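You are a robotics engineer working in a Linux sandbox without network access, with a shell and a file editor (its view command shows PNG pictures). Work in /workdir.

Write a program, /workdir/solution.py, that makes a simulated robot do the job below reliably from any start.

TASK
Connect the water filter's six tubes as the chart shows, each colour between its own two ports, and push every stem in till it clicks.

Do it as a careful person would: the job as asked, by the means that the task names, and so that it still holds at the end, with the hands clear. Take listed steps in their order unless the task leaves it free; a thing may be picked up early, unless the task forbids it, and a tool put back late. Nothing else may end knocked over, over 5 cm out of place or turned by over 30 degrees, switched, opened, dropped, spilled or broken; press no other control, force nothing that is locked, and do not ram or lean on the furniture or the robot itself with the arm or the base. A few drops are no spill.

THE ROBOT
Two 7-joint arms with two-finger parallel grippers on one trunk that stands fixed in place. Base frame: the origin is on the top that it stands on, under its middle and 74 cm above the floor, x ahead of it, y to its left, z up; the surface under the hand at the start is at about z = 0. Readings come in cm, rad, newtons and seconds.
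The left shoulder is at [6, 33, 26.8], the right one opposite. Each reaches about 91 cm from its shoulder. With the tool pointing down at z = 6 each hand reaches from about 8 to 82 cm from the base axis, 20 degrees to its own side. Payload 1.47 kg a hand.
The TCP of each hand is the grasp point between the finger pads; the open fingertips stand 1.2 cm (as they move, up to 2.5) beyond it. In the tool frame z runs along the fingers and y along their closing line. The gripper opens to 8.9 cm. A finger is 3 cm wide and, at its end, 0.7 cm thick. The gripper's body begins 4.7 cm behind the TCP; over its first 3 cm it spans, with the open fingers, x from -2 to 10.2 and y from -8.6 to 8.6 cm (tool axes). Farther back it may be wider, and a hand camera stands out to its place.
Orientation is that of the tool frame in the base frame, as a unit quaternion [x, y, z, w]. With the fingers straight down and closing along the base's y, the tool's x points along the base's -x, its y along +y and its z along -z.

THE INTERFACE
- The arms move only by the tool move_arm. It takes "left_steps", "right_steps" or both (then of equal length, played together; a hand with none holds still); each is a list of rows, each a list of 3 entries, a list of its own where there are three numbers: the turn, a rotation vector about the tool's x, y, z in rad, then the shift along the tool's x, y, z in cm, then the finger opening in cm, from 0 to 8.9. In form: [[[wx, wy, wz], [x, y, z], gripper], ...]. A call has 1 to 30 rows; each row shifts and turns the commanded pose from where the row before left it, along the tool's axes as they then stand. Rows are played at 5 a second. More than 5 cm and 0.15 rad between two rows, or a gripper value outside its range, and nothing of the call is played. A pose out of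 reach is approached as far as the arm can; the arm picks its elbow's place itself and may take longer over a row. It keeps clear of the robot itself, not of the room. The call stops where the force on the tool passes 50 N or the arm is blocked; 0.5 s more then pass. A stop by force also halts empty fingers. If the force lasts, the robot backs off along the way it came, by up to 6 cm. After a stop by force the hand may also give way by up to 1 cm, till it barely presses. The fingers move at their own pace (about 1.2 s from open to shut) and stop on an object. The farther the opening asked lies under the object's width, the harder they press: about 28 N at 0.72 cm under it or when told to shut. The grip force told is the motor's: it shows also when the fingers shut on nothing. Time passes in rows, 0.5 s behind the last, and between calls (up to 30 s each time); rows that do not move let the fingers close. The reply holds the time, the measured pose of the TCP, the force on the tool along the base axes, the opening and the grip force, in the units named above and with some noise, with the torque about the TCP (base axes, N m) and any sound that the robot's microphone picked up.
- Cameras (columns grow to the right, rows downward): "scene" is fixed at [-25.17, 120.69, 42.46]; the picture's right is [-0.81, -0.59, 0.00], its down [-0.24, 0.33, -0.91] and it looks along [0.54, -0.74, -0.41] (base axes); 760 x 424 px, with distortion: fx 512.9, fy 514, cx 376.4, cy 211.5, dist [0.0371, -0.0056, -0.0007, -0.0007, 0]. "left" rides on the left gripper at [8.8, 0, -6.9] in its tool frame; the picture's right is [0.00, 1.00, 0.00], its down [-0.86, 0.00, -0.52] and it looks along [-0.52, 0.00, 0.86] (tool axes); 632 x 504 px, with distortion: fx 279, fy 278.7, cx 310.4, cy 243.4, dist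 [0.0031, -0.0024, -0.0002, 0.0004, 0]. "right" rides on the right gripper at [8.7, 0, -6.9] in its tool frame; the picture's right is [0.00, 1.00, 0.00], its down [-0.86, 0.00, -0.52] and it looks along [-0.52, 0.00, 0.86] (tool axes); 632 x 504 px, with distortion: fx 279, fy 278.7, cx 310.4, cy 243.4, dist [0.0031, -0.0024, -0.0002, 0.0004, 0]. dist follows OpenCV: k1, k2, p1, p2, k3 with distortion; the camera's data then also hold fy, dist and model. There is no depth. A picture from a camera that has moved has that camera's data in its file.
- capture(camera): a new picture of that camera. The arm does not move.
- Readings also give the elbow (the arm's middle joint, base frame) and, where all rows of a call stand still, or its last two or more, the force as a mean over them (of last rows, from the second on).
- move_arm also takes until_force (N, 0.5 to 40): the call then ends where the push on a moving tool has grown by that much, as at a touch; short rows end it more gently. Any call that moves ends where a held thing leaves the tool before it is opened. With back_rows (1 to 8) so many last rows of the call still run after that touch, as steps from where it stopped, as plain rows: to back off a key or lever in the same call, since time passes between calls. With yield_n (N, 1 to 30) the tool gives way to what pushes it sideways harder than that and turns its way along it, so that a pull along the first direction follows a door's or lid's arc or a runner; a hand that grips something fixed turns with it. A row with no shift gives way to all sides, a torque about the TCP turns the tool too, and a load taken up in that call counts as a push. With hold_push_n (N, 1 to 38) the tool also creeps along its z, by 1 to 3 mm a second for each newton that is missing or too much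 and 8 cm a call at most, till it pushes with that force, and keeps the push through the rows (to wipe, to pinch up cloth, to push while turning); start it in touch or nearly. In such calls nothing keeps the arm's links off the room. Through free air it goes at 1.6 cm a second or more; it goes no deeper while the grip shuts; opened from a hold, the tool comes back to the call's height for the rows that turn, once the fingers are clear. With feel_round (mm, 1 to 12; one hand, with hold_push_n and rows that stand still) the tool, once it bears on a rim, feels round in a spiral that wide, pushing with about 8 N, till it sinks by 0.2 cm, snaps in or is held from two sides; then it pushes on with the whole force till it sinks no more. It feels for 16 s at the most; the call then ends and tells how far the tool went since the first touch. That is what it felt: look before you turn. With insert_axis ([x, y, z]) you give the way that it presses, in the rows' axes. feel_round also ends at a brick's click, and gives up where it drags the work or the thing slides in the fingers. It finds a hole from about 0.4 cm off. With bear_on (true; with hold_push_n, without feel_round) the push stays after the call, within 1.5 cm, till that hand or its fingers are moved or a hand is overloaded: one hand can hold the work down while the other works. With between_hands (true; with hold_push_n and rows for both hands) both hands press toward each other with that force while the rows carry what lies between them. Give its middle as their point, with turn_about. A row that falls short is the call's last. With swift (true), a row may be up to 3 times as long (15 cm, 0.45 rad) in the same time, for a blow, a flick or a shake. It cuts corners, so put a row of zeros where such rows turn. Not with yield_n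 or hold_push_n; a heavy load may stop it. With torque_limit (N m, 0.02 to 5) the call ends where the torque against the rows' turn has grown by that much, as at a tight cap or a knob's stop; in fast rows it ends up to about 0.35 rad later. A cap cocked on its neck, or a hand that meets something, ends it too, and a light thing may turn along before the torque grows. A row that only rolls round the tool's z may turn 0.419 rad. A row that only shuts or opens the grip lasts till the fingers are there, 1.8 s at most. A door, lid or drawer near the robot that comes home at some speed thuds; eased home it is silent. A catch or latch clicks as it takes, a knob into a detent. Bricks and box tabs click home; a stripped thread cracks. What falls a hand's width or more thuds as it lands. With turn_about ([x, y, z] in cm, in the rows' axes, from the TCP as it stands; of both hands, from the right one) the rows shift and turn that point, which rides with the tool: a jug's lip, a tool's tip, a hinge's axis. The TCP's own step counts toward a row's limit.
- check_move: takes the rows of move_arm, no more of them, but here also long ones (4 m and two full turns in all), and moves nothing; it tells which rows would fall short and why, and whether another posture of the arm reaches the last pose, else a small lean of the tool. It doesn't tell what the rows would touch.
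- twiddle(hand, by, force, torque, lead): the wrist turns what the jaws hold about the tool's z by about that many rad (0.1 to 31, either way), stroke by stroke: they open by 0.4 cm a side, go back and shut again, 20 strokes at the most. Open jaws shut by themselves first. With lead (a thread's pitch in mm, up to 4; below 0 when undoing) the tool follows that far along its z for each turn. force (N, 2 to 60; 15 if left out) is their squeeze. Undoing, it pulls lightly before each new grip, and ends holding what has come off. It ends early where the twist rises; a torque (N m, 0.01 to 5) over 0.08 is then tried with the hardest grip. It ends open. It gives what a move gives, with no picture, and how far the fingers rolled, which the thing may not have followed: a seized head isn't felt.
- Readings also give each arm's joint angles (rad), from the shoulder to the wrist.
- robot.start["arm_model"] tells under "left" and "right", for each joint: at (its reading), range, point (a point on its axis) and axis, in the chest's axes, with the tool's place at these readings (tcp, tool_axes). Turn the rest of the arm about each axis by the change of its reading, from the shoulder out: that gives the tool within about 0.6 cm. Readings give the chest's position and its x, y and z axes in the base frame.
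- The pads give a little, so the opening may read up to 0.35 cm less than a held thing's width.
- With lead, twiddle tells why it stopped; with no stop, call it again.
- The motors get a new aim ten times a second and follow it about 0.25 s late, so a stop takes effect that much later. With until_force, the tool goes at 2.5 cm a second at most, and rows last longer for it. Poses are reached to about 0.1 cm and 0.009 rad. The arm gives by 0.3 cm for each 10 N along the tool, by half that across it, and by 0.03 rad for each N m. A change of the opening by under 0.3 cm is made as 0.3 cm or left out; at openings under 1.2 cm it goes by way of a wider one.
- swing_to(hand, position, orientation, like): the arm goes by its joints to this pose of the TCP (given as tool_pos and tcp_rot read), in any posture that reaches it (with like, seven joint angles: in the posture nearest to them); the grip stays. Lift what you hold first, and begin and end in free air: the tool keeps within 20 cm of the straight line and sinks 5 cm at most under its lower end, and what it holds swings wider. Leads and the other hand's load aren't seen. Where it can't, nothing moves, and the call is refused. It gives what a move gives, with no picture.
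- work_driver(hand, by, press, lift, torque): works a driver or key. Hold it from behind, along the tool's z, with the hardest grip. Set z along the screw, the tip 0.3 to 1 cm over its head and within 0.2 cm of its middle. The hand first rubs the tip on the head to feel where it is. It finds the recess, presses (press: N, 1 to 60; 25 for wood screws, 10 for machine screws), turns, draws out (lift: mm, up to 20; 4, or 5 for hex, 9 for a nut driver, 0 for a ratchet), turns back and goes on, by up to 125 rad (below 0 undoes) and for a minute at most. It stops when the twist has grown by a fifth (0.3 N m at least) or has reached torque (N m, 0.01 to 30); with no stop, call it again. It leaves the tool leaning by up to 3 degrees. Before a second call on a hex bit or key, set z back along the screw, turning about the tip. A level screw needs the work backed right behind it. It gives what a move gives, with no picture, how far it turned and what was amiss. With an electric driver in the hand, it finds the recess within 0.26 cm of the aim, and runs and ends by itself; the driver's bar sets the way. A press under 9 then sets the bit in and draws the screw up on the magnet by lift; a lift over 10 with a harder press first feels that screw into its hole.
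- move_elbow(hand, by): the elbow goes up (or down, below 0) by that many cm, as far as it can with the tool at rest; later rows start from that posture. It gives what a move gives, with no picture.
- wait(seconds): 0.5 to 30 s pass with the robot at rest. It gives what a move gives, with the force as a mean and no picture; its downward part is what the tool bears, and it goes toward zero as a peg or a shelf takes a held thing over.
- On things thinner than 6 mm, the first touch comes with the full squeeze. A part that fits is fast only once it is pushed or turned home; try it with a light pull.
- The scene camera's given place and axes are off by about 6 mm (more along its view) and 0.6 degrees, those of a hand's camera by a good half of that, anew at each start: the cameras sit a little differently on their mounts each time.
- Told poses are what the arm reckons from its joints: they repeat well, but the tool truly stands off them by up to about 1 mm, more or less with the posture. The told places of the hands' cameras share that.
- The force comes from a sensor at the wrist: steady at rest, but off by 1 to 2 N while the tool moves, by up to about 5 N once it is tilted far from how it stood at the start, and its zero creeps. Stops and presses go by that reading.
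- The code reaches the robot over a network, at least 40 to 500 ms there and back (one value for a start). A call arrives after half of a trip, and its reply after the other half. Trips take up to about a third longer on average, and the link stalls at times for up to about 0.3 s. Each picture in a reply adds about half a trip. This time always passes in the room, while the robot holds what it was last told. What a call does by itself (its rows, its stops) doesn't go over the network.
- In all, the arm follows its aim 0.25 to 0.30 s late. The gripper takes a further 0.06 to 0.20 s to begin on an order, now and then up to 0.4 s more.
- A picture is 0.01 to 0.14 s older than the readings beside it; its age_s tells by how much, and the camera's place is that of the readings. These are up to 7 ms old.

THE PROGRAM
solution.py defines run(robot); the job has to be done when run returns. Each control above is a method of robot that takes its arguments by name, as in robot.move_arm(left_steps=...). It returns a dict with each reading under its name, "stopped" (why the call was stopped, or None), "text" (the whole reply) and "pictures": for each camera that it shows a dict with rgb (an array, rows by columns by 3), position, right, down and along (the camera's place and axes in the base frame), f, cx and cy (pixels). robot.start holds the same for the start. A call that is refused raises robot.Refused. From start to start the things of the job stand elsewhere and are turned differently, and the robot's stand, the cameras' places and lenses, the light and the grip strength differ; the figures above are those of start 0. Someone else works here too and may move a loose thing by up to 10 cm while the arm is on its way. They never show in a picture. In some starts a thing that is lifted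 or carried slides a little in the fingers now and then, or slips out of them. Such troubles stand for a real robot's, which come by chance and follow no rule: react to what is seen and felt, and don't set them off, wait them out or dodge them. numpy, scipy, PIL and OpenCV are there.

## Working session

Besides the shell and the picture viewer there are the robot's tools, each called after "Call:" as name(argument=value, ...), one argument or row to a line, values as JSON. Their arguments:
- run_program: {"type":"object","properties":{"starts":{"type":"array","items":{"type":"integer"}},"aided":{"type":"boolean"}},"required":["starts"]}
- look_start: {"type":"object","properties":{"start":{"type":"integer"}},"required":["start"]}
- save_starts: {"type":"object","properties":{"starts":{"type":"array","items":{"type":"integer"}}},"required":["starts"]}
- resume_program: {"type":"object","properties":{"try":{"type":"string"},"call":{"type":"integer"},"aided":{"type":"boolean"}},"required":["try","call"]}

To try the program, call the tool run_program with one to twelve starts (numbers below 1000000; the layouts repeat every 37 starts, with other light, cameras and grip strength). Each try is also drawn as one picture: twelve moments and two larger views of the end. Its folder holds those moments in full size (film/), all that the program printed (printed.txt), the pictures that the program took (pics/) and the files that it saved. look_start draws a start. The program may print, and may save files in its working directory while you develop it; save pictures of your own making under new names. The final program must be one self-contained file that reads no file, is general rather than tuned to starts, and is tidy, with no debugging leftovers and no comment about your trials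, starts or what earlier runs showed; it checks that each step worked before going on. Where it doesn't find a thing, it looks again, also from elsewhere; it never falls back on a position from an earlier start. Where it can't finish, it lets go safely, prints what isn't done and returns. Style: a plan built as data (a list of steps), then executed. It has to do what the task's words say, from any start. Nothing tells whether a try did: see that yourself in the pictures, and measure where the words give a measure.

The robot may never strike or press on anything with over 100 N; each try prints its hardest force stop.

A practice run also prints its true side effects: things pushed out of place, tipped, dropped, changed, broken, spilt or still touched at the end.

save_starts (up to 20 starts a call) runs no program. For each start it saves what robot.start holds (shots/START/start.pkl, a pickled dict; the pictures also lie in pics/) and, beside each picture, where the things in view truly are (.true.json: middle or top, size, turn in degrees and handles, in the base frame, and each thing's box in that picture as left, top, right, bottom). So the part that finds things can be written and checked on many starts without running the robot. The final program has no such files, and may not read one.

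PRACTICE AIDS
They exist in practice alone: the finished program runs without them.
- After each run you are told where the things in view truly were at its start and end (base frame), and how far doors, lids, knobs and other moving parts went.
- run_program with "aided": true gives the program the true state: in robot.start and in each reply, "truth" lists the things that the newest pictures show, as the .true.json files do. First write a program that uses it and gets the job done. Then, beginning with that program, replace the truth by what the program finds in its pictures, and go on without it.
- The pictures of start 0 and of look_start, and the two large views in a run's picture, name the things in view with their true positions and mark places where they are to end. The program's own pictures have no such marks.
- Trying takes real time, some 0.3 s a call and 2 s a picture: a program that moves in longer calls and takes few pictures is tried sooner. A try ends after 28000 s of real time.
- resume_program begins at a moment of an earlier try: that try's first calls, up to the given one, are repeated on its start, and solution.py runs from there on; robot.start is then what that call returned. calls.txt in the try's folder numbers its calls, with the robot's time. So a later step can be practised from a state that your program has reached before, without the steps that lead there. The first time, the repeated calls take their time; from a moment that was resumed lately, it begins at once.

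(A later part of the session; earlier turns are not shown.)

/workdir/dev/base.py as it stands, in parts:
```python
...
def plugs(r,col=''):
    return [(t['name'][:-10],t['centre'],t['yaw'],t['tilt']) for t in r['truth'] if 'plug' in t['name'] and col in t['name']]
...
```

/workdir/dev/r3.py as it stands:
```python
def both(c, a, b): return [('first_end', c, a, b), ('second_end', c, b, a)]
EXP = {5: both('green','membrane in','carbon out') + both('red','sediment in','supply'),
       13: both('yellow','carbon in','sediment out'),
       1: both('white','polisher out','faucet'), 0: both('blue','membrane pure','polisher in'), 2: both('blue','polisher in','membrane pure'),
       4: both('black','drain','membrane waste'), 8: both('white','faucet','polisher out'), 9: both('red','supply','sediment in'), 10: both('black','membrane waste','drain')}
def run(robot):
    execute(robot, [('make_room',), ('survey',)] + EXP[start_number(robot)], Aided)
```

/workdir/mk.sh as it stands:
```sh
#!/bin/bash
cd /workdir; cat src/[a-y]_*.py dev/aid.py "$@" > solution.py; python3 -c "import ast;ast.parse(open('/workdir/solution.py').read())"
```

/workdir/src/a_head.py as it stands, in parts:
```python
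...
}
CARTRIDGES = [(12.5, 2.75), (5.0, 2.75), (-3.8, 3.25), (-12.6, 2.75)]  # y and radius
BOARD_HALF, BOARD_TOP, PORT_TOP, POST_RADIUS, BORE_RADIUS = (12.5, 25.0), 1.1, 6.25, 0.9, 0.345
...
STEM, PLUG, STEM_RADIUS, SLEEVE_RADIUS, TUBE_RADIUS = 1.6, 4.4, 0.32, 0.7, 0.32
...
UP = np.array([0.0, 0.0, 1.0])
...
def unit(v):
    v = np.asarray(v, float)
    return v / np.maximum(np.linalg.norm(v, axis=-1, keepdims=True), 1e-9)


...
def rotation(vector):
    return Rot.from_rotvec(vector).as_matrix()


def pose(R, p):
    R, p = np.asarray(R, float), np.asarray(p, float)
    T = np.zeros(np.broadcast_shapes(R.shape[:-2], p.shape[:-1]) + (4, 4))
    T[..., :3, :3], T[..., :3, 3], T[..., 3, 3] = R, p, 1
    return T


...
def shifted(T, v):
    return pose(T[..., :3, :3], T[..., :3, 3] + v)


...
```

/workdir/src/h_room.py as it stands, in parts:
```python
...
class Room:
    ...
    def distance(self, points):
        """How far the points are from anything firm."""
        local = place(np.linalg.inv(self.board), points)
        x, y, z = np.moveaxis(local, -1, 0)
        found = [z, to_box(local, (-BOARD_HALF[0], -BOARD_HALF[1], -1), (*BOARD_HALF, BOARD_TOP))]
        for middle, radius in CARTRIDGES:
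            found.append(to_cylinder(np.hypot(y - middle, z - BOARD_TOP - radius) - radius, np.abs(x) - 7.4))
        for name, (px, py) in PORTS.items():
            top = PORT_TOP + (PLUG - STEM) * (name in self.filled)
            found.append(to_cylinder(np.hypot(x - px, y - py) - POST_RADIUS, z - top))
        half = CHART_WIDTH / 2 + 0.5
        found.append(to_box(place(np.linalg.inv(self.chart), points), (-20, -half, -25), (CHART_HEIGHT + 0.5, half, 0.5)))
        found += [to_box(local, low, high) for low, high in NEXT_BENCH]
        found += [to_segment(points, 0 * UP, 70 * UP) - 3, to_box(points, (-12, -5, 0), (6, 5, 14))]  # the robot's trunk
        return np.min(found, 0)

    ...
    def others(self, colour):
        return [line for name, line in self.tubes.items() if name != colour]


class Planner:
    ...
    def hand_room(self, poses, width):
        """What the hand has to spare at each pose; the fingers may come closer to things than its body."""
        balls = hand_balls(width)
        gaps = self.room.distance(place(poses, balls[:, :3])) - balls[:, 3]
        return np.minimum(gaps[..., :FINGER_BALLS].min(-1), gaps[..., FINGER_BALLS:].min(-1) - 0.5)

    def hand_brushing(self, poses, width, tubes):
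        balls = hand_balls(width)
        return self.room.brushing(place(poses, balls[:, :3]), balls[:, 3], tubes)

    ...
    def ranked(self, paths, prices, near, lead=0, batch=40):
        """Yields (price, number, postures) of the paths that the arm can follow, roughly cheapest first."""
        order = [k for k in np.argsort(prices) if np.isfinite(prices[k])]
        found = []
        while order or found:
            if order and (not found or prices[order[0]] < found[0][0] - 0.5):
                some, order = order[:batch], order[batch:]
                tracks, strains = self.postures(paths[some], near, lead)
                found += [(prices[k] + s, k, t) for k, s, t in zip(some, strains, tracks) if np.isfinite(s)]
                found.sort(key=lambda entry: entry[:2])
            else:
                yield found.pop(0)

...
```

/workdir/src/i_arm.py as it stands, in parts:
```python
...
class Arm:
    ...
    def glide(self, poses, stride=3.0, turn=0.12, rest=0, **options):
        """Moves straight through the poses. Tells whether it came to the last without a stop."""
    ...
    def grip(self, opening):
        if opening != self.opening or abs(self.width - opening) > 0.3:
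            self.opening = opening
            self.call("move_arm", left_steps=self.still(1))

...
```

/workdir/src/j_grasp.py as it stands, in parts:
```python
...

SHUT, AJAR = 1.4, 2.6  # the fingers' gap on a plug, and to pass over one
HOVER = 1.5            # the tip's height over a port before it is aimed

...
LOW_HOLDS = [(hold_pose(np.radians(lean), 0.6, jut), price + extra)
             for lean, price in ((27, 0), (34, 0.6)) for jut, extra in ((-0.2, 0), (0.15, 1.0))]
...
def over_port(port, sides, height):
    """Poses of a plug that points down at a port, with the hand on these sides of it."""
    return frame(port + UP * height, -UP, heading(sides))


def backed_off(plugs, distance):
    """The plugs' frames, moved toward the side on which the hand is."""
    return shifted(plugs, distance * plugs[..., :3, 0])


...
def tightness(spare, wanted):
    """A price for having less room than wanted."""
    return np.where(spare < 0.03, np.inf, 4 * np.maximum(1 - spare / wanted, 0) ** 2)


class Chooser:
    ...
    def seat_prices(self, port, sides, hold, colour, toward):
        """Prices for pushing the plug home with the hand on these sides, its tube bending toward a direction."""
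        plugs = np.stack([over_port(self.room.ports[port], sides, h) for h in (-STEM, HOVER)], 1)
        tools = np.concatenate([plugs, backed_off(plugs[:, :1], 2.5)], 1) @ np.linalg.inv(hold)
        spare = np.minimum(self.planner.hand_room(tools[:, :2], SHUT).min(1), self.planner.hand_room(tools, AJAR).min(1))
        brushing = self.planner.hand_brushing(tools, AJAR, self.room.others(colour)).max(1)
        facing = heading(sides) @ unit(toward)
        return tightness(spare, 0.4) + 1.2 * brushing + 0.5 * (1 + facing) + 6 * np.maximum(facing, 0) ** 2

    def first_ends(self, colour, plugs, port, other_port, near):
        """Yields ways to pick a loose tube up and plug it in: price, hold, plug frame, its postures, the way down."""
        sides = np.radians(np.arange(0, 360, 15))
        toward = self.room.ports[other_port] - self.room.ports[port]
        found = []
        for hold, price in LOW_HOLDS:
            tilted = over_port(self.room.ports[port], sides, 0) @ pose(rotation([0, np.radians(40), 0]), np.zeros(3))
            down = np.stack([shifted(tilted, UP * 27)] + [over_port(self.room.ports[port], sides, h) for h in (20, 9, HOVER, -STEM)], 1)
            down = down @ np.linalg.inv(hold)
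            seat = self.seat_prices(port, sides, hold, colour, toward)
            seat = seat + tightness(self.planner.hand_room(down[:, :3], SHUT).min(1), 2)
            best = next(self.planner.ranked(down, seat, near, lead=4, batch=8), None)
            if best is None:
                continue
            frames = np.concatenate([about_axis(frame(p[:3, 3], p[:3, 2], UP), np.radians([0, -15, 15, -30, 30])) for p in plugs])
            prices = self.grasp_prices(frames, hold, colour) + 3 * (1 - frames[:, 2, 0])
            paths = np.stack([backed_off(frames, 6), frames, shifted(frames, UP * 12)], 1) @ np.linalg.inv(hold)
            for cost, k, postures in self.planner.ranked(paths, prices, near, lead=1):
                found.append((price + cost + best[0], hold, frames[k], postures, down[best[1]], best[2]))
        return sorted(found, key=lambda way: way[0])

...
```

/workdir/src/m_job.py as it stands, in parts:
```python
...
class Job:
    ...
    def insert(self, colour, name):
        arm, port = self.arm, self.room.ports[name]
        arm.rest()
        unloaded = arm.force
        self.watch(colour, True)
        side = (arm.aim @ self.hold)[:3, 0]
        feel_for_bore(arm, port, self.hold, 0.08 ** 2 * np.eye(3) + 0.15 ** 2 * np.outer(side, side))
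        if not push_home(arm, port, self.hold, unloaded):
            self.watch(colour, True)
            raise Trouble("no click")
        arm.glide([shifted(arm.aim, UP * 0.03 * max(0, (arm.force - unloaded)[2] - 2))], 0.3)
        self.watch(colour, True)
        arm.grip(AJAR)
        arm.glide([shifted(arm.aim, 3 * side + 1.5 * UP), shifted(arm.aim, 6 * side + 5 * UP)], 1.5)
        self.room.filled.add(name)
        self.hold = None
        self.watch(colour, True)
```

View /workdir/v/a.png

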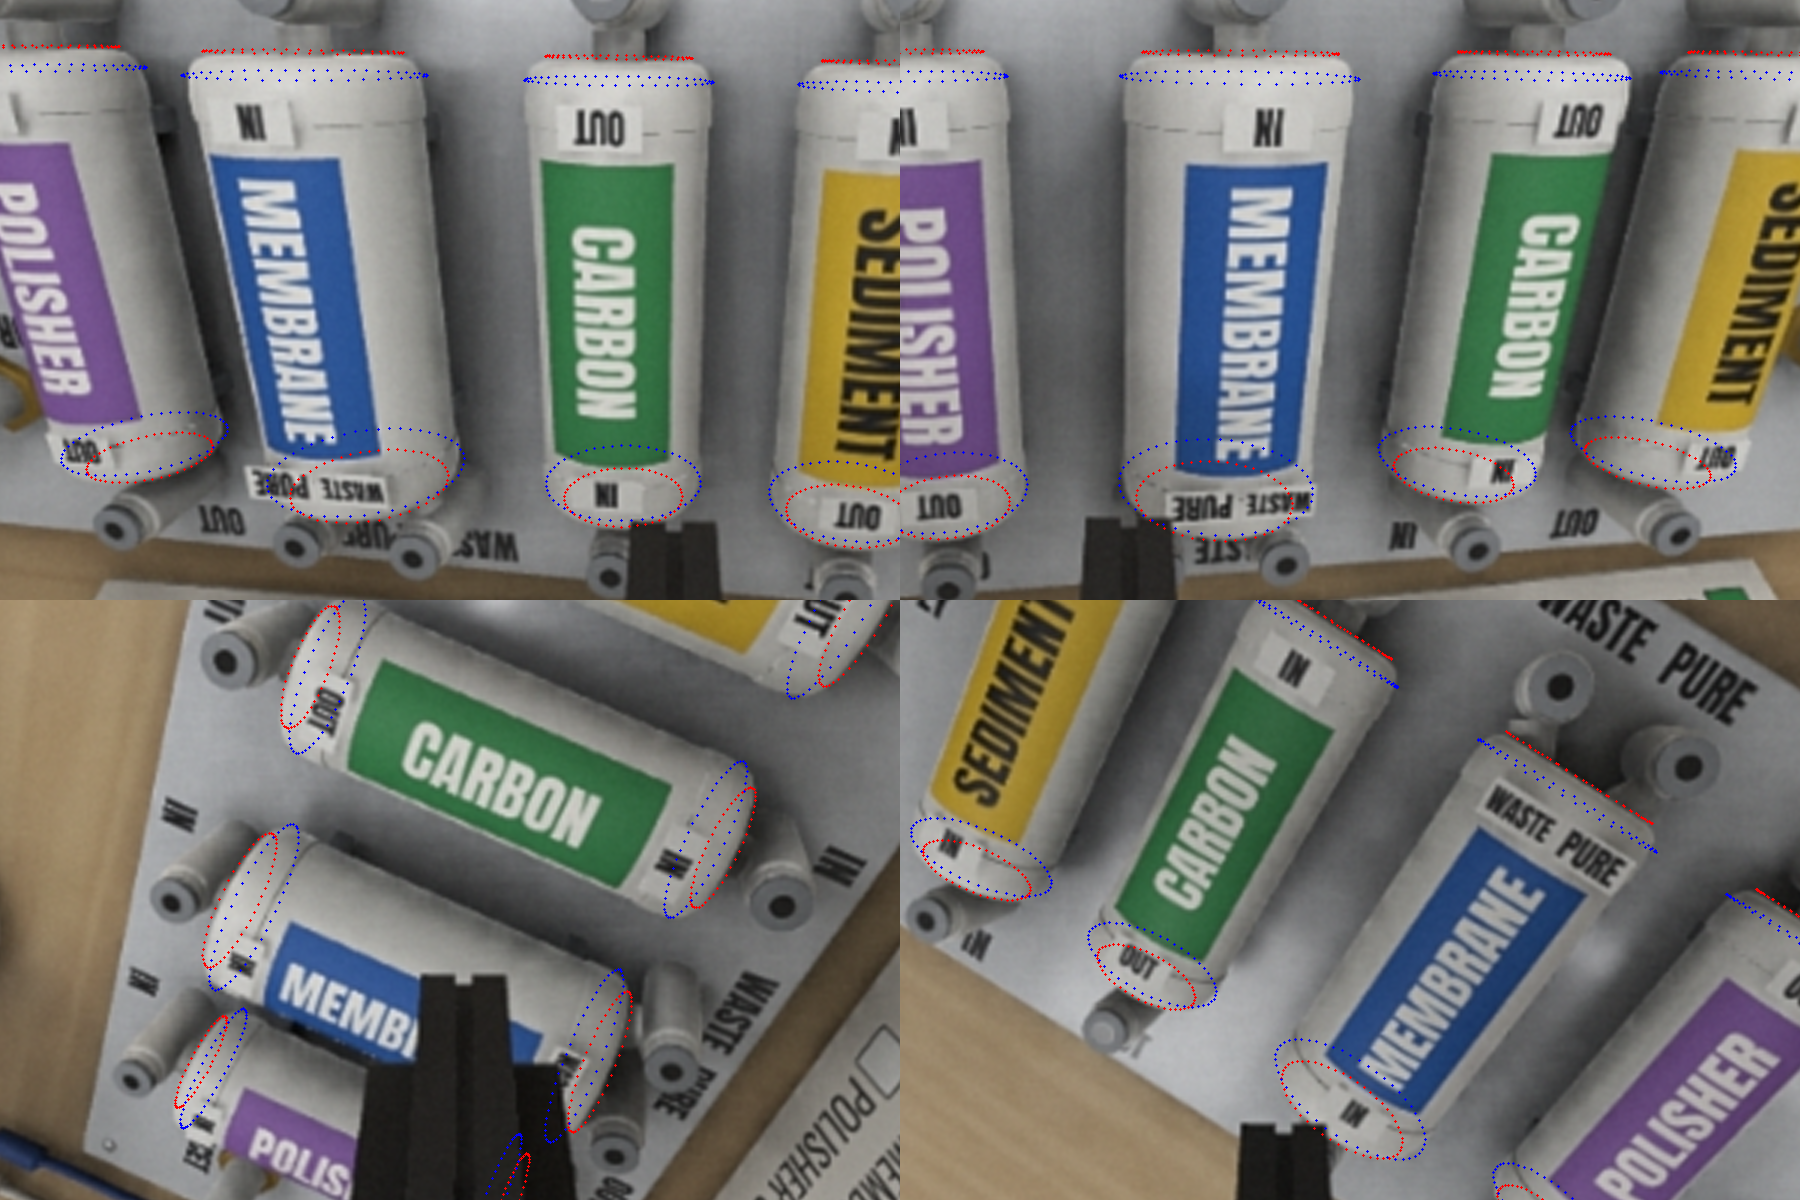

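```bash
cd /workdir && python3 - <<'EOF'
import re
s=open('src/a_head.py').read()
s=s.replace("CARTRIDGES = [(12.5, 2.75), (5.0, 2.75), (-3.8, 3.25), (-12.6, 2.75)]  # y and radius","CARTRIDGES = [(12.5, 2.65), (5.0, 2.65), (-3.8, 3.2), (-12.6, 2.65)]  # y and radius\nCARTRIDGE_HALF = 6.85")
open('src/a_head.py','w').write(s)
s=open('src/h_room.py').read()
s=s.replace("np.abs(x) - 7.4))","np.abs(x) - CARTRIDGE_HALF))").replace("z - BOARD_TOP - radius) - radius","z - BOARD_TOP - 0.1 - radius) - radius")
open('src/h_room.py','w').write(s)
s=open('src/j_grasp.py').read()
s=s.replace("SHUT, AJAR = 1.4, 2.6  # the fingers' gap on a plug, and to pass over one\nHOVER = 1.5            # the tip's height over a port before it is aimed",
"SHUT, LOOSE, AJAR = 1.4, 2.0, 2.6  # the fingers' gap on a plug, to leave one, and to pass over one\nHOVER = 1.5                        # the tip's height over a port before it is aimed")
s=s.replace("spare = np.minimum(self.planner.hand_room(tools[:, :2], SHUT).min(1), self.planner.hand_room(tools, AJAR).min(1))","spare = np.minimum(self.planner.hand_room(tools[:, :2], SHUT).min(1), self.planner.hand_room(tools, LOOSE).min(1))")
s=s.replace("tools = np.concatenate([plugs, backed_off(plugs[:, :1], 2.5)], 1) @ np.linalg.inv(hold)","tools = np.concatenate([plugs, backed_off(plugs[:, 1:], 2.5)], 1) @ np.linalg.inv(hold)")
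old=s[s.index("            tilted = over_port("):s.index("            if best is None:")]
new='''            down = np.concatenate([way_down(self.room.ports[port], sides, aside) for aside in asides]) @ np.linalg.inv(hold)
            seat = np.concatenate([self.seat_prices(port, sides, hold, colour, toward) + 0.3 * k for k in range(len(asides))])
            seat += tightness(self.planner.hand_room(down[:, :3], SHUT).min(1), 2)
            seat += 0.5 * self.planner.hand_brushing(down[:, :3], SHUT, self.room.others(colour)).max(1)
            best = next(self.planner.ranked(down, seat, near, lead=4, batch=12), None)
'''
s=s.replace(old,new)
s=s.replace('''        found = []
        for hold, price in LOW_HOLDS:''','''        outward = unit((self.room.ports[port] - self.planner.kinematics.points[0]) * [1, 1, 0])
        found, asides = [], [0 * outward, 12 * outward, -10 * outward]
        for hold, price in LOW_HOLDS:''')
s=s.replace('''def backed_off(''','''def way_down(port, sides, aside):
    """Poses of a plug from high up to its seat; it starts tilted, so that its tube hangs away from the hand."""
    tilted = over_port(port + aside, sides, 27) @ pose(rotation([0, np.radians(40), 0]), np.zeros(3))
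    return np.stack([tilted, over_port(port + 0.7 * aside, sides, 19), over_port(port + 0.3 * aside, sides, 9),
                     over_port(port, sides, HOVER), over_port(port, sides, -STEM)], 1)


def backed_off(''')
open('src/j_grasp.py','w').write(s)
s=open('src/m_job.py').read()
s=s.replace('''        arm.grip(AJAR)
        arm.glide([shifted(arm.aim, 3 * side + 1.5 * UP), shifted(arm.aim, 6 * side + 5 * UP)], 1.5)''','''        arm.grip(LOOSE)
        arm.glide([shifted(arm.aim, 2.5 * side + 3 * UP), shifted(arm.aim, 6 * side + 6 * UP)], 1.3)''')
open('src/m_job.py','w').write(s)
EOF
time python3 mock.py dev/r3.py 5 13 1 0 2 4 8 9 10 2>&1 | grep "^first\|^second\|Troub\|Error\|###" | cut -c1-250
```

```text
##### 5
first green membrane in 7.99 <[0.91 0.   5.01] z az0 pol34 x az0> <[24.45 82.57  0.7 ] z az-171 pol90 x az9> <[22.6  44.2   4.65] z az-126 pol180 x az120> [-0.84  1.24 -0.08  0.85 -0.54  1.83  2.47] [-1.11 -0.42 -0.06  2.91  0.5   1.09  0.6 ]
second green carbon out 1.81 <[-3.13  0.    3.26] z az180 pol62 x az-180> <[22.6  44.2  31.44] z az0 pol0 x az-45> <[22.6  53.    4.65] z az97 pol180 x az60> -0.26 [ 0.42  0.41 -0.16  2.4  -0.67  2.31 -0.29] [ 1.11 -1.14 -1.89  1.96 -0.49  1.92 -2.34
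first red sediment in 1.14 <[0.72 0.   4.72] z az0 pol34 x az0> <[10.02 75.81  0.7 ] z az-175 pol90 x az5> <[22.6  60.5   4.65] z az-13 pol180 x az150> [-0.83  0.7  -0.22  1.87 -0.62  1.31  2.59] [-1.15 -0.07 -0.26  2.61  0.67  0.96  0.72]
second red supply 1.16 <[1.74 0.   4.47] z az0 pol32 x az0> <[39.92 50.5  13.54] z az-30 pol126 x az-30> <[34.2  68.5   4.65] z az-43 pol180 x az60> 0.68 [-0.8  -0.36  0.09  2.62  0.53  0.83 -1.6 ] [-0.99  0.59  0.07  1.62  0.03  1.49  0.12]
##### 13
first yellow carbon in 1.11 <[0.72 0.   4.72] z az0 pol34 x az0> <[ 9.05 19.03  0.68] z az160 pol90 x az160> <[39.8  53.    4.65] z az106 pol180 x az-75> [ 2.51 -0.88 -1.96  2.57 -0.42  1.28 -2.31] [ 0.09  0.03 -0.31  2.51 -0.84  0.83 -0.88]
second yellow sediment out 1.74 <[-3.43  0.    2.27] z az180 pol75 x az-180> <[39.8  53.   31.44] z az0 pol0 x az-90> <[39.8  60.5   4.65] z az98 pol180 x az105> -0.26 [ 0.17  0.14  0.05  2.55 -1.49  1.91 -0.47] [ 1.21 -1.43 -1.95  1.57 -0.14  1.62 -
##### 1
first white polisher out 1.24 <[0.72 0.   4.72] z az0 pol34 x az0> <[48.55  6.8   0.7 ] z az-15 pol90 x az165> <[39.8  35.4   4.65] z az-70 pol180 x az60> [ 0.84  0.72  0.03  2.65  0.54 -1.18  0.12] [ 0.    0.19 -0.36  2.26  0.46  1.22  0.41]
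second white faucet 1.09 <[2.4  0.   4.14] z az0 pol45 x az0> <[29.8  18.08 13.54] z az-120 pol126 x az-39> <[27.2  27.5   4.65] z az-86 pol180 x az-90> -0.19 [ 0.35  0.27 -0.13  2.03  0.26  1.79 -1.03] [ 0.62 -0.12  0.19  2.7  -0.52  1.23 -0.42]
##### 0
first blue membrane pure 1.27 <[0.72 0.   4.72] z az0 pol34 x az0> <[22.9  18.45  0.7 ] z az-178 pol90 x az2> <[39.8  42.1   4.65] z az-70 pol180 x az60> [ 2.35 -1.   -2.03  2.22 -0.4   1.43 -2.3 ] [ 0.04  0.3  -0.55  2.15  0.45  1.31  0.27]
second blue polisher in 2.39 <[-3.57  0.    3.5 ] z az180 pol62 x az-180> <[27.8  21.32  9.54] z az-120 pol126 x az-39> <[22.6  35.4   4.65] z az147 pol180 x az-75> -0.83 [-0.28  0.49  0.64  2.02 -0.1   1.81  2.33] [-0.84 -0.47  1.64  2.75 -0.18  1.2
##### 2
first blue polisher in 3.64 <[0.91 0.   5.01] z az0 pol34 x az0> <[11.4  21.53  0.7 ] z az178 pol90 x az-2> <[22.6  35.4   4.65] z az106 pol180 x az-75> [ 2.18 -0.81 -1.97  2.62 -0.39  1.25 -2.36] [ 0.83 -0.54 -0.35  2.95 -0.6   1.25 -0.39]
second blue membrane pure 2.11 <[2.4  0.   4.14] z az0 pol45 x az0> <[16.39 58.58  9.54] z az105 pol126 x az34> <[39.8  42.1   4.65] z az65 pol180 x az-75> -0.83 [-0.46 -0.15 -0.12  2.61 -0.59  1.33  0.87] [-0.18  0.12  0.36  2.44 -0.82  1.16 -0.57]
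##### 4
first black drain 0.92 <[0.72 0.   4.72] z az0 pol34 x az0> <[10.   78.57  0.7 ] z az178 pol90 x az-2> <[37.2  27.5   4.65] z az90 pol180 x az-90> [-0.87  0.69 -0.17  1.88 -0.75  1.26  2.57] [ 0.29 -0.01  0.26  2.53 -0.58  1.04 -0.62]
second black membrane waste 0.62 <[1.74 0.   4.47] z az0 pol32 x az0> <[37.2  51.5   9.54] z az90 pol126 x az46> <[39.8  46.3   4.65] z az-25 pol180 x az60> -0.27 [-0.51 -0.11  0.32  2.48 -0.51  1.02  1.3 ] [-0.86  0.27  0.33  2.14  0.2   1.24  0.42]
##### 8
first white faucet 1.31 <[0.72 0.   4.72] z az0 pol34 x az0> <[22.3   6.05  0.7 ] z az-158 pol90 x az22> <[27.2  27.5   4.65] z az90 pol180 x az-90> [ 2.45 -0.99 -2.04  2.31 -0.17  1.05 -2.11] [ 1.12 -0.28 -0.39  2.78 -0.58  1.15 -0.43]
second white polisher out 1.49 <[1.74 0.   4.47] z az0 pol32 x az0> <[27.2  47.5  13.54] z az90 pol126 x az19> <[39.8  35.4   4.65] z az-120 pol180 x az-60> -0.45 [ 0.87 -0.4  -0.79  2.57 -0.7   1.6   1.23] [ 1.96 -0.81 -1.61  2.3  -1.02  1.63 -0.09]
##### 9
first red supply 0.86 <[0.72 0.   4.72] z az0 pol34 x az0> <[48.36 82.55  0.7 ] z az8 pol90 x az-172> <[34.2  68.5   4.65] z az-171 pol180 x az45> [-1.39  1.05  0.12  1.54 -1.68 -0.8   0.69] [-0.96  0.67  0.12  1.51 -0.11  1.56 -0.03]
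second red sediment in 0.90 <[1.74 0.   4.47] z az0 pol32 x az0> <[20.06 54.36 13.54] z az-135 pol126 x az154> <[22.6  60.5   4.65] z az-138 pol180 x az150> -0.10 [-1.62  0.1   0.45  2.17  0.2   1.61  1.88] [-2.   -0.14  0.64  2.62  0.75  0.99  0.7 ]
##### 10
first black membrane waste 0.83 <[0.72 0.   4.72] z az0 pol34 x az0> <[63.   76.97  0.7 ] z az-2 pol90 x az178> <[39.8  46.3   4.65] z az-90 pol180 x az90> [-1.05  1.24  0.02  1.08 -1.77 -0.82  1.04] [-0.49  0.19 -0.19  2.27  0.53  1.15  0.55]
second black drain 0.62 <[1.74 0.   4.47] z az0 pol32 x az0> <[39.8  22.3   9.54] z az-90 pol126 x az-66> <[37.2  27.5   4.65] z az-109 pol180 x az-90> -0.01 [ 0.22 -0.16 -0.21  2.52  0.43  0.96 -1.64] [ 0.24 -0.06  0.25  2.56 -0.57  1.   -0.68]
real	1m53.900s
user	1m48.976s
sys	0m4.593s
```

```bash
cd /workdir && ./mk.sh dev/r3.py
```

```text
(no output)
```

Call:
run_program(
  starts=[5,13,1,0,2,4,8,9,10],
  aided=true,
)

```text
start 5: the program ran to its end; ended at 143 s after 87 calls; force stops 0; side effects: none; picture: runs/015_start5/film.png
truly, at the start (base frame, cm): red tube middle [24.9, 77.2, 0.4]; red stem plug middle [12.2, 76.0, 0.7], turned 95.0 degrees; red stem plug middle [37.5, 78.4, 0.7], turned 95.0 degrees; yellow tube middle [24.2, 7.7, 0.5]; yellow stem plug middle [34.8, 8.7, 0.7], turned 95.0 degrees; green tube middle [37.2, 84.5, 0.5]; green stem plug middle [26.6, 82.9, 0.7], turned 99.0 degrees; green stem plug middle [47.8, 86.1, 0.7], turned 99.0 degrees; blue tube middle [38.9, 20.5, 0.4]; blue stem plug middle [24.3, 19.2, 0.7], turned 95.0 degrees; blue stem plug middle [53.6, 21.9, 0.7], turned 95.0 degrees; black tube middle [39.6, 73.2, 1.4]; black stem plug middle [25.1, 71.0, 1.9], turned 100.0 degrees;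 black stem plug middle [54.2, 74.8, 0.7], turned 95.0 degrees; white tube middle [31.6, 12.6, 0.4]; white stem plug middle [44.3, 12.2, 0.7], turned 87.0 degrees
truly, at the end (base frame, cm): red tube middle [24.9, 77.2, 0.4]; red stem plug middle [12.2, 76.0, 0.7], turned 95.0 degrees; red stem plug middle [37.5, 78.4, 0.7], turned 95.0 degrees; yellow tube middle [24.2, 7.7, 0.5]; yellow stem plug middle [13.6, 6.4, 0.7], turned 98.0 degrees; yellow stem plug middle [34.8, 8.7, 0.7], turned 95.0 degrees; green tube middle [27.8, 44.2, 17.6]; green stem plug middle [27.6, 44.2, 6.9], turned 45.0 degrees; green stem plug middle [27.6, 44.7, 28.3], turned 45.0 degrees; blue tube middle [38.9, 20.5, 0.4]; blue stem plug middle [24.3, 19.2, 0.7], turned 95.0 degrees; blue stem plug middle [53.6, 21.9, 0.7], turned 95.0 degrees; black tube middle [39.6, 73.2, 1.4]; black stem plug middle [25.1, 71.0, 1.9], turned 100.0 degrees; black stem plug middle [54.2, 74.8, 0.7], turned 95.0 degrees; white tube middle [31.6, 12.6, 0.4]
second_end ['green', 'carbon out', 'membrane in'] <run_path>.Trouble: no free way for the arm

start 13: the program ran to its end; ended at 250 s after 137 calls; force stops 0; side effects: ro yellow b is still touched; picture: runs/015_start13/film.png
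truly, at the start (base frame, cm): red tube middle [34.5, 80.6, 0.4]; red stem plug middle [21.8, 80.5, 0.7], turned 90.0 degrees; red stem plug middle [47.2, 80.6, 0.7], turned 90.0 degrees; yellow tube middle [21.2, 14.8, 0.7]; yellow stem plug middle [31.2, 11.0, 0.7], turned 67.0 degrees; green tube middle [38.4, 84.7, 0.5]; green stem plug middle [27.8, 83.1, 0.7], turned 98.0 degrees; green stem plug middle [49.0, 86.2, 0.7], turned 98.0 degrees; blue tube middle [45.7, 16.0, 0.4]; blue stem plug middle [31.1, 17.9, 0.7], turned 82.0 degrees; blue stem plug middle [60.3, 14.0, 0.7], turned 82.0 degrees; black tube middle [36.4, 76.6, 0.4]; black stem plug middle [21.7, 77.0, 0.7], turned 88.0 degrees; black stem plug middle [51.1, 76.2, 0.7], turned 88.0 degrees; white tube middle [28.4, 14.0, 0.4]; white stem plug middle [15.7, 12.9, 0.7], turned 95.0 degrees
truly, at the end (base frame, cm): yellow tube middle [44.7, 56.6, 13.5]; yellow stem plug middle [44.8, 53.0, 6.9], turned -120.0 degrees; yellow stem plug middle [44.8, 60.4, 8.2], turned 120.0 degrees; green stem plug middle [49.0, 86.2, 0.7], turned 98.0 degrees; blue tube middle [45.7, 16.0, 0.4]; blue stem plug middle [31.1, 17.9, 0.7], turned 82.0 degrees; blue stem plug middle [60.3, 14.0, 0.7], turned 82.0 degrees; black tube middle [36.4, 76.6, 0.4]; white tube middle [28.4, 14.0, 0.5]; white stem plug middle [15.7, 12.9, 0.7], turned 95.0 degrees; white stem plug middle [41.0, 15.2, 0.7], turned 95.0 degrees; tube chart middle [61.0, 50.0, 13.3], turned -92.0 degrees; filter screen middle [26.7, -24.5, 1.9], turned 90.0 degrees; filter screen middle [26.7, -19.0, 1.9], turned 90.0 degrees
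second_end ['yellow', 'sediment out', 'carbon in'] <run_path>.Trouble: the bore was not found

start 1: the program ran to its end; ended at 63 s after 35 calls; force stops 0; side effects: none; picture: runs/015_start1/film.png
truly, at the start (base frame, cm): red tube middle [30.5, 82.0, 0.4]; red stem plug middle [17.8, 81.9, 0.7], turned 90.0 degrees; red stem plug middle [43.2, 82.1, 0.7], turned 90.0 degrees; yellow tube middle [20.2, 11.8, 0.5]; yellow stem plug middle [30.5, 8.8, 0.7], turned 74.0 degrees; green tube middle [23.7, 86.7, 0.5]; green stem plug middle [13.1, 87.8, 0.7], turned 84.0 degrees; green stem plug middle [34.3, 85.6, 0.7], turned 84.0 degrees; blue tube middle [35.3, 19.5, 0.4]; blue stem plug middle [20.6, 19.0, 0.7], turned 92.0 degrees; blue stem plug middle [50.0, 19.9, 0.7], turned 92.0 degrees; black tube middle [28.8, 76.5, 0.4]; black stem plug middle [14.1, 76.1, 0.7], turned 92.0 degrees; black stem plug middle [43.4, 76.9, 0.7], turned 92.0 degrees; white tube middle [34.2, 10.7, 0.4]; white stem plug middle [21.9, 14.0, 0.7], turned 75.0 degrees
truly, at the end (base frame, cm): red tube middle [30.5, 82.0, 0.4]; red stem plug middle [17.8, 81.9, 0.7], turned 90.0 degrees; red stem plug middle [43.2, 82.1, 0.7], turned 90.0 degrees; yellow tube middle [20.2, 11.8, 0.5]; yellow stem plug middle [9.9, 14.7, 0.7], turned 74.0 degrees; yellow stem plug middle [30.5, 8.8, 0.7], turned 74.0 degrees; green tube middle [23.7, 86.7, 0.5]; green stem plug middle [13.1, 87.8, 0.7], turned 84.0 degrees; green stem plug middle [34.3, 85.6, 0.7], turned 84.0 degrees; blue tube middle [35.3, 19.5, 0.4]; blue stem plug middle [20.6, 19.0, 0.7], turned 92.0 degrees; blue stem plug middle [50.0, 19.9, 0.7], turned 92.0 degrees; black tube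 middle [28.8, 76.5, 0.4]; black stem plug middle [14.1, 76.1, 0.7], turned 92.0 degrees; black stem plug middle [43.4, 76.9, 0.7], turned 92.0 degrees; white tube middle [34.2, 10.7, 0.4]
first_end ['white', 'polisher out', 'faucet'] ValueError: need at least one array to concatenate

start 0: the program ran to its end; ended at 61 s after 35 calls; force stops 0; side effects: none; picture: runs/015_start0/film.png
truly, at the start (base frame, cm): red tube middle [19.7, 83.1, 0.4]; red stem plug middle [7.2, 85.2, 0.7], turned 80.0 degrees; red stem plug middle [32.3, 81.0, 0.7], turned 80.0 degrees; yellow tube middle [31.5, 7.1, 0.5]; yellow stem plug middle [20.8, 7.0, 0.7], turned 90.0 degrees; yellow stem plug middle [42.2, 7.1, 0.7], turned 90.0 degrees; green tube middle [30.4, 84.6, 0.5]; green stem plug middle [19.8, 84.1, 0.7], turned 93.0 degrees; green stem plug middle [41.1, 85.2, 0.7], turned 93.0 degrees; blue tube middle [39.8, 19.1, 0.4]; blue stem plug middle [25.1, 18.5, 0.7], turned 92.0 degrees; blue stem plug middle [54.4, 19.6, 0.7], turned 92.0 degrees; black tube middle [32.7, 77.4, 0.4]; black stem plug middle [18.3, 80.4, 0.7], turned 79.0 degrees; black stem plug middle [47.1, 74.5, 0.7], turned 79.0 degrees; white tube middle [22.5, 15.8, 0.4]
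truly, at the end (base frame, cm): red tube middle [19.7, 83.1, 0.4]; red stem plug middle [7.2, 85.2, 0.7], turned 80.0 degrees; red stem plug middle [32.3, 81.0, 0.7], turned 80.0 degrees; yellow tube middle [31.5, 7.1, 0.5]; yellow stem plug middle [20.8, 7.0, 0.7], turned 90.0 degrees; yellow stem plug middle [42.2, 7.1, 0.7], turned 90.0 degrees; green tube middle [30.4, 84.6, 0.5]; green stem plug middle [19.8, 84.1, 0.7], turned 93.0 degrees; green stem plug middle [41.1, 85.2, 0.7], turned 93.0 degrees; blue tube middle [39.8, 19.1, 0.4]; blue stem plug middle [25.1, 18.5, 0.7], turned 92.0 degrees; blue stem plug middle [54.4, 19.6, 0.7], turned 92.0 degrees; black tube middle [32.7, 77.4, 0.4]; black stem plug middle [18.3, 80.4, 0.7], turned 79.0 degrees; black stem plug middle [47.1, 74.5, 0.7], turned 79.0 degrees; white tube middle [22.5, 15.8, 0.4]
first_end ['blue', 'membrane pure', 'polisher in'] <run_path>.Trouble: no way to take it

start 2: the program ran to its end; ended at 168 s after 95 calls; force stops 0; side effects: ro blue tube is still touched; picture: runs/015_start2/film.png
truly, at the start (base frame, cm): red tube middle [22.8, 77.4, 0.4]; red stem plug middle [10.2, 75.5, 0.7], turned 99.0 degrees; red stem plug middle [35.3, 79.4, 0.7], turned 99.0 degrees; yellow tube middle [23.9, 13.2, 0.9]; yellow stem plug middle [33.4, 8.3, 0.7], turned -117.0 degrees; green tube middle [21.0, 86.4, 0.5]; green stem plug middle [10.6, 83.8, 0.7], turned 104.0 degrees; green stem plug middle [31.4, 88.9, 0.7], turned 104.0 degrees; blue tube middle [28.3, 21.0, 0.4]; blue stem plug middle [13.6, 21.4, 0.7], turned 88.0 degrees; blue stem plug middle [43.0, 20.5, 0.7], turned 88.0 degrees; black tube middle [32.3, 80.4, 0.4]; black stem plug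 middle [17.6, 81.2, 0.7], turned 87.0 degrees; black stem plug middle [47.0, 79.6, 0.7], turned 87.0 degrees; white tube middle [20.2, 12.5, 0.4]; white stem plug middle [7.6, 11.0, 0.7], turned 97.0 degrees
truly, at the end (base frame, cm): red tube middle [22.8, 77.4, 0.4]; red stem plug middle [10.2, 75.5, 0.7], turned 99.0 degrees; red stem plug middle [35.3, 79.4, 0.7], turned 99.0 degrees; yellow tube middle [23.9, 13.2, 0.9]; yellow stem plug middle [14.3, 18.0, 0.7], turned -117.0 degrees; yellow stem plug middle [33.4, 8.3, 0.7], turned -117.0 degrees; green tube middle [21.0, 86.4, 0.5]; green stem plug middle [10.6, 83.8, 0.7], turned 104.0 degrees; green stem plug middle [31.4, 88.9, 0.7], turned 104.0 degrees; blue tube middle [13.9, 37.7, 13.6]; blue stem plug middle [1.9, 41.5, 9.1], turned 120.0 degrees; black tube middle [32.3, 80.4, 0.4]; black stem plug middle [17.6, 81.2, 0.7], turned 87.0 degrees; black stem plug middle [47.0, 79.6, 0.7], turned 87.0 degrees; white tube middle [20.2, 12.5, 0.4]; white stem plug middle [7.6, 11.0, 0.7], turned 97.0 degrees
second_end ['blue', 'membrane pure', 'polisher in'] <run_path>.Trouble: the fingers met something

start 4: the program ran to its end; ended at 195 s after 122 calls; force stops 0; side effects: none; picture: runs/015_start4/film.png
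truly, at the start (base frame, cm): red tube middle [48.0, 82.0, 0.4]; red stem plug middle [35.4, 80.0, 0.7], turned 99.0 degrees; red stem plug middle [60.5, 84.1, 0.7], turned 99.0 degrees; yellow tube middle [37.6, 11.0, 0.5]; yellow stem plug middle [26.9, 10.1, 0.7], turned 95.0 degrees; yellow stem plug middle [48.3, 11.8, 0.7], turned 94.0 degrees; green tube middle [38.9, 86.7, 0.5]; green stem plug middle [28.4, 88.8, 0.7], turned 79.0 degrees; green stem plug middle [49.4, 84.7, 0.7], turned 79.0 degrees; blue tube middle [31.5, 19.4, 0.4]; blue stem plug middle [16.8, 19.3, 0.7], turned 90.0 degrees; blue stem plug middle [46.2, 19.4, 0.7], turned 90.0 degrees; black tube middle [26.9, 77.8, 0.4]; black stem plug middle [12.2, 78.4, 0.7], turned 88.0 degrees; black stem plug middle [41.5, 77.3, 0.7], turned 88.0 degrees; white tube middle [24.8, 15.0, 0.4]
truly, at the end (base frame, cm): red tube middle [48.0, 82.0, 0.4]; red stem plug middle [35.4, 80.0, 0.7], turned 99.0 degrees; red stem plug middle [60.5, 84.1, 0.7], turned 99.0 degrees; yellow tube middle [37.6, 11.0, 0.5]; yellow stem plug middle [26.9, 10.1, 0.7], turned 95.0 degrees; yellow stem plug middle [48.3, 11.8, 0.7], turned 94.0 degrees; green tube middle [38.9, 86.7, 0.5]; green stem plug middle [28.4, 88.8, 0.7], turned 79.0 degrees; green stem plug middle [49.4, 84.7, 0.7], turned 79.0 degrees; blue tube middle [31.5, 19.4, 0.4]; blue stem plug middle [16.8, 19.3, 0.7], turned 90.0 degrees; blue stem plug middle [46.2, 19.4, 0.7], turned 90.0 degrees; black tube middle [43.5, 36.9, 13.2]; black stem plug middle [42.2, 27.5, 6.8], turned 168.0 degrees; black stem plug middle [44.8, 46.3, 6.8], turned -175.0 degrees; white tube middle [24.8, 15.0, 0.4]
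all steps done

start 8: the program ran to its end; ended at 56 s after 35 calls; force stops 0; side effects: none; picture: runs/015_start8/film.png
truly, at the start (base frame, cm): red tube middle [25.5, 81.5, 0.4]; red stem plug middle [12.9, 83.4, 0.7], turned 82.0 degrees; red stem plug middle [38.1, 79.6, 0.7], turned 82.0 degrees; yellow tube middle [21.0, 15.1, 0.5]; yellow stem plug middle [31.6, 14.1, 0.7], turned 86.0 degrees; green tube middle [39.4, 83.9, 0.5]; green stem plug middle [28.7, 84.1, 0.7], turned 88.0 degrees; green stem plug middle [50.1, 83.6, 0.7], turned 88.0 degrees; blue tube middle [41.3, 19.2, 0.4]; blue stem plug middle [26.6, 20.2, 0.7], turned 86.0 degrees; blue stem plug middle [56.0, 18.2, 0.7], turned 86.0 degrees; black tube middle [38.2, 75.6, 0.4]; black stem plug middle [23.7, 77.8, 0.7], turned 81.0 degrees; black stem plug middle [52.8, 73.8, 0.7], turned 84.0 degrees; white tube middle [36.1, 11.6, 0.4]; white stem plug middle [24.3, 6.9, 0.7], turned 112.0 degrees
truly, at the end (base frame, cm): red tube middle [25.5, 81.5, 0.4]; red stem plug middle [12.9, 83.4, 0.7], turned 82.0 degrees; red stem plug middle [38.1, 79.6, 0.7], turned 82.0 degrees; yellow tube middle [21.0, 15.1, 0.5]; yellow stem plug middle [31.6, 14.1, 0.7], turned 86.0 degrees; green tube middle [39.4, 83.9, 0.5]; green stem plug middle [28.7, 84.1, 0.7], turned 88.0 degrees; green stem plug middle [50.1, 83.6, 0.7], turned 88.0 degrees; blue tube middle [41.3, 19.2, 0.4]; blue stem plug middle [26.6, 20.2, 0.7], turned 86.0 degrees; blue stem plug middle [56.0, 18.2, 0.7], turned 86.0 degrees; black tube middle [38.2, 75.6, 0.4]; black stem plug middle [23.7, 77.8, 0.7], turned 81.0 degrees; black stem plug middle [52.8, 73.8, 0.7], turned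 84.0 degrees; white tube middle [36.1, 11.6, 0.4]; white stem plug middle [24.3, 6.9, 0.7], turned 112.0 degrees
first_end ['white', 'faucet', 'polisher out'] ValueError: need at least one array to concatenate

start 9: the program ran to its end; ended at 79 s after 51 calls; force stops 0; side effects: ro red b is still touched; picture: runs/015_start9/film.png
truly, at the start (base frame, cm): red tube middle [33.6, 80.7, 0.4]; red stem plug middle [21.0, 78.9, 0.7], turned 100.0 degrees; red stem plug middle [46.2, 82.1, 0.7], turned 95.0 degrees; yellow tube middle [39.6, 7.9, 0.5]; yellow stem plug middle [28.9, 8.0, 0.7], turned 89.0 degrees; yellow stem plug middle [50.3, 7.8, 0.7], turned 89.0 degrees; green tube middle [41.4, 89.5, 0.5]; green stem plug middle [30.7, 90.3, 0.7], turned 85.0 degrees; green stem plug middle [52.1, 89.0, 0.7], turned 89.0 degrees; blue tube middle [38.3, 20.8, 0.4]; blue stem plug middle [23.6, 19.5, 0.7], turned 95.0 degrees; blue stem plug middle [52.9, 22.0, 0.7], turned 95.0 degrees; black tube middle [37.1, 77.7, 0.4]; black stem plug middle [22.4, 77.5, 0.7], turned 91.0 degrees; black stem plug middle [51.8, 77.9, 0.7], turned 91.0 degrees; white tube middle [34.5, 12.5, 0.4]
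truly, at the end (base frame, cm): red tube middle [35.3, 81.1, 25.4]; red stem plug middle [27.1, 80.5, 16.0], turned 95.0 degrees; red stem plug middle [46.2, 82.1, 30.7], turned 95.0 degrees; yellow tube middle [39.6, 7.9, 0.5]; yellow stem plug middle [28.9, 8.0, 0.7], turned 89.0 degrees; yellow stem plug middle [50.3, 7.8, 0.7], turned 89.0 degrees; green tube middle [41.4, 89.5, 0.5]; green stem plug middle [30.7, 90.3, 0.7], turned 85.0 degrees; green stem plug middle [52.1, 89.0, 0.7], turned 89.0 degrees; blue tube middle [38.3, 20.8, 0.4]; blue stem plug middle [23.6, 19.5, 0.7], turned 95.0 degrees; blue stem plug middle [52.9, 22.0, 0.7], turned 95.0 degrees; black tube middle [37.1, 77.7, 0.4]; black stem plug middle [22.4, 77.5, 0.7], turned 91.0 degrees; black stem plug middle [51.8, 77.9, 0.7], turned 91.0 degrees; white tube middle [34.5, 12.5, 0.4]
first_end ['red', 'supply', 'sediment in'] <run_path>.Trouble: no free way for the arm

start 10: the program ran to its end; ended at 60 s after 35 calls; force stops 0; side effects: none; picture: runs/015_start10/film.png
truly, at the start (base frame, cm): red tube middle [21.9, 81.5, 0.4]; red stem plug middle [9.3, 79.9, 0.7], turned 98.0 degrees; red stem plug middle [34.5, 83.2, 0.7], turned 97.0 degrees; yellow tube middle [37.1, 8.7, 0.5]; yellow stem plug middle [26.6, 6.5, 0.7], turned 102.0 degrees; yellow stem plug middle [47.5, 10.9, 0.7], turned 102.0 degrees; green tube middle [32.7, 88.3, 0.5]; green stem plug middle [22.0, 88.0, 0.7], turned 92.0 degrees; green stem plug middle [43.4, 88.6, 0.7], turned 92.0 degrees; blue tube middle [26.6, 17.4, 0.4]; blue stem plug middle [41.1, 19.9, 0.7], turned 100.0 degrees; black tube middle [46.1, 77.5, 0.4]; black stem plug middle [31.4, 78.0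, 0.7], turned 88.0 degrees; black stem plug middle [60.8, 77.0, 0.7], turned 88.0 degrees; white tube middle [20.1, 19.3, 0.7]; white stem plug middle [32.4, 16.3, 0.8], turned 76.0 degrees
truly, at the end (base frame, cm): red tube middle [21.9, 81.5, 0.4]; red stem plug middle [9.3, 79.9, 0.7], turned 98.0 degrees; red stem plug middle [34.5, 83.2, 0.7], turned 97.0 degrees; yellow tube middle [37.1, 8.7, 0.5]; yellow stem plug middle [26.6, 6.5, 0.7], turned 102.0 degrees; yellow stem plug middle [47.5, 10.9, 0.7], turned 102.0 degrees; green tube middle [32.7, 88.3, 0.5]; green stem plug middle [22.0, 88.0, 0.7], turned 92.0 degrees; green stem plug middle [43.4, 88.6, 0.7], turned 92.0 degrees; blue tube middle [26.6, 17.4, 0.4]; blue stem plug middle [12.1, 14.9, 0.7], turned 99.0 degrees; blue stem plug middle [41.1, 19.9, 0.7], turned 100.0 degrees; black tube middle [46.1, 77.5, 0.4]; black stem plug middle [31.4, 78.0, 0.7], turned 88.0 degrees; black stem plug middle [60.8, 77.0, 0.7], turned 88.0 degrees; white tube middle [20.1, 19.3, 0.7]
first_end ['black', 'membrane waste', 'drain'] <run_path>.Trouble: no way to take it
```

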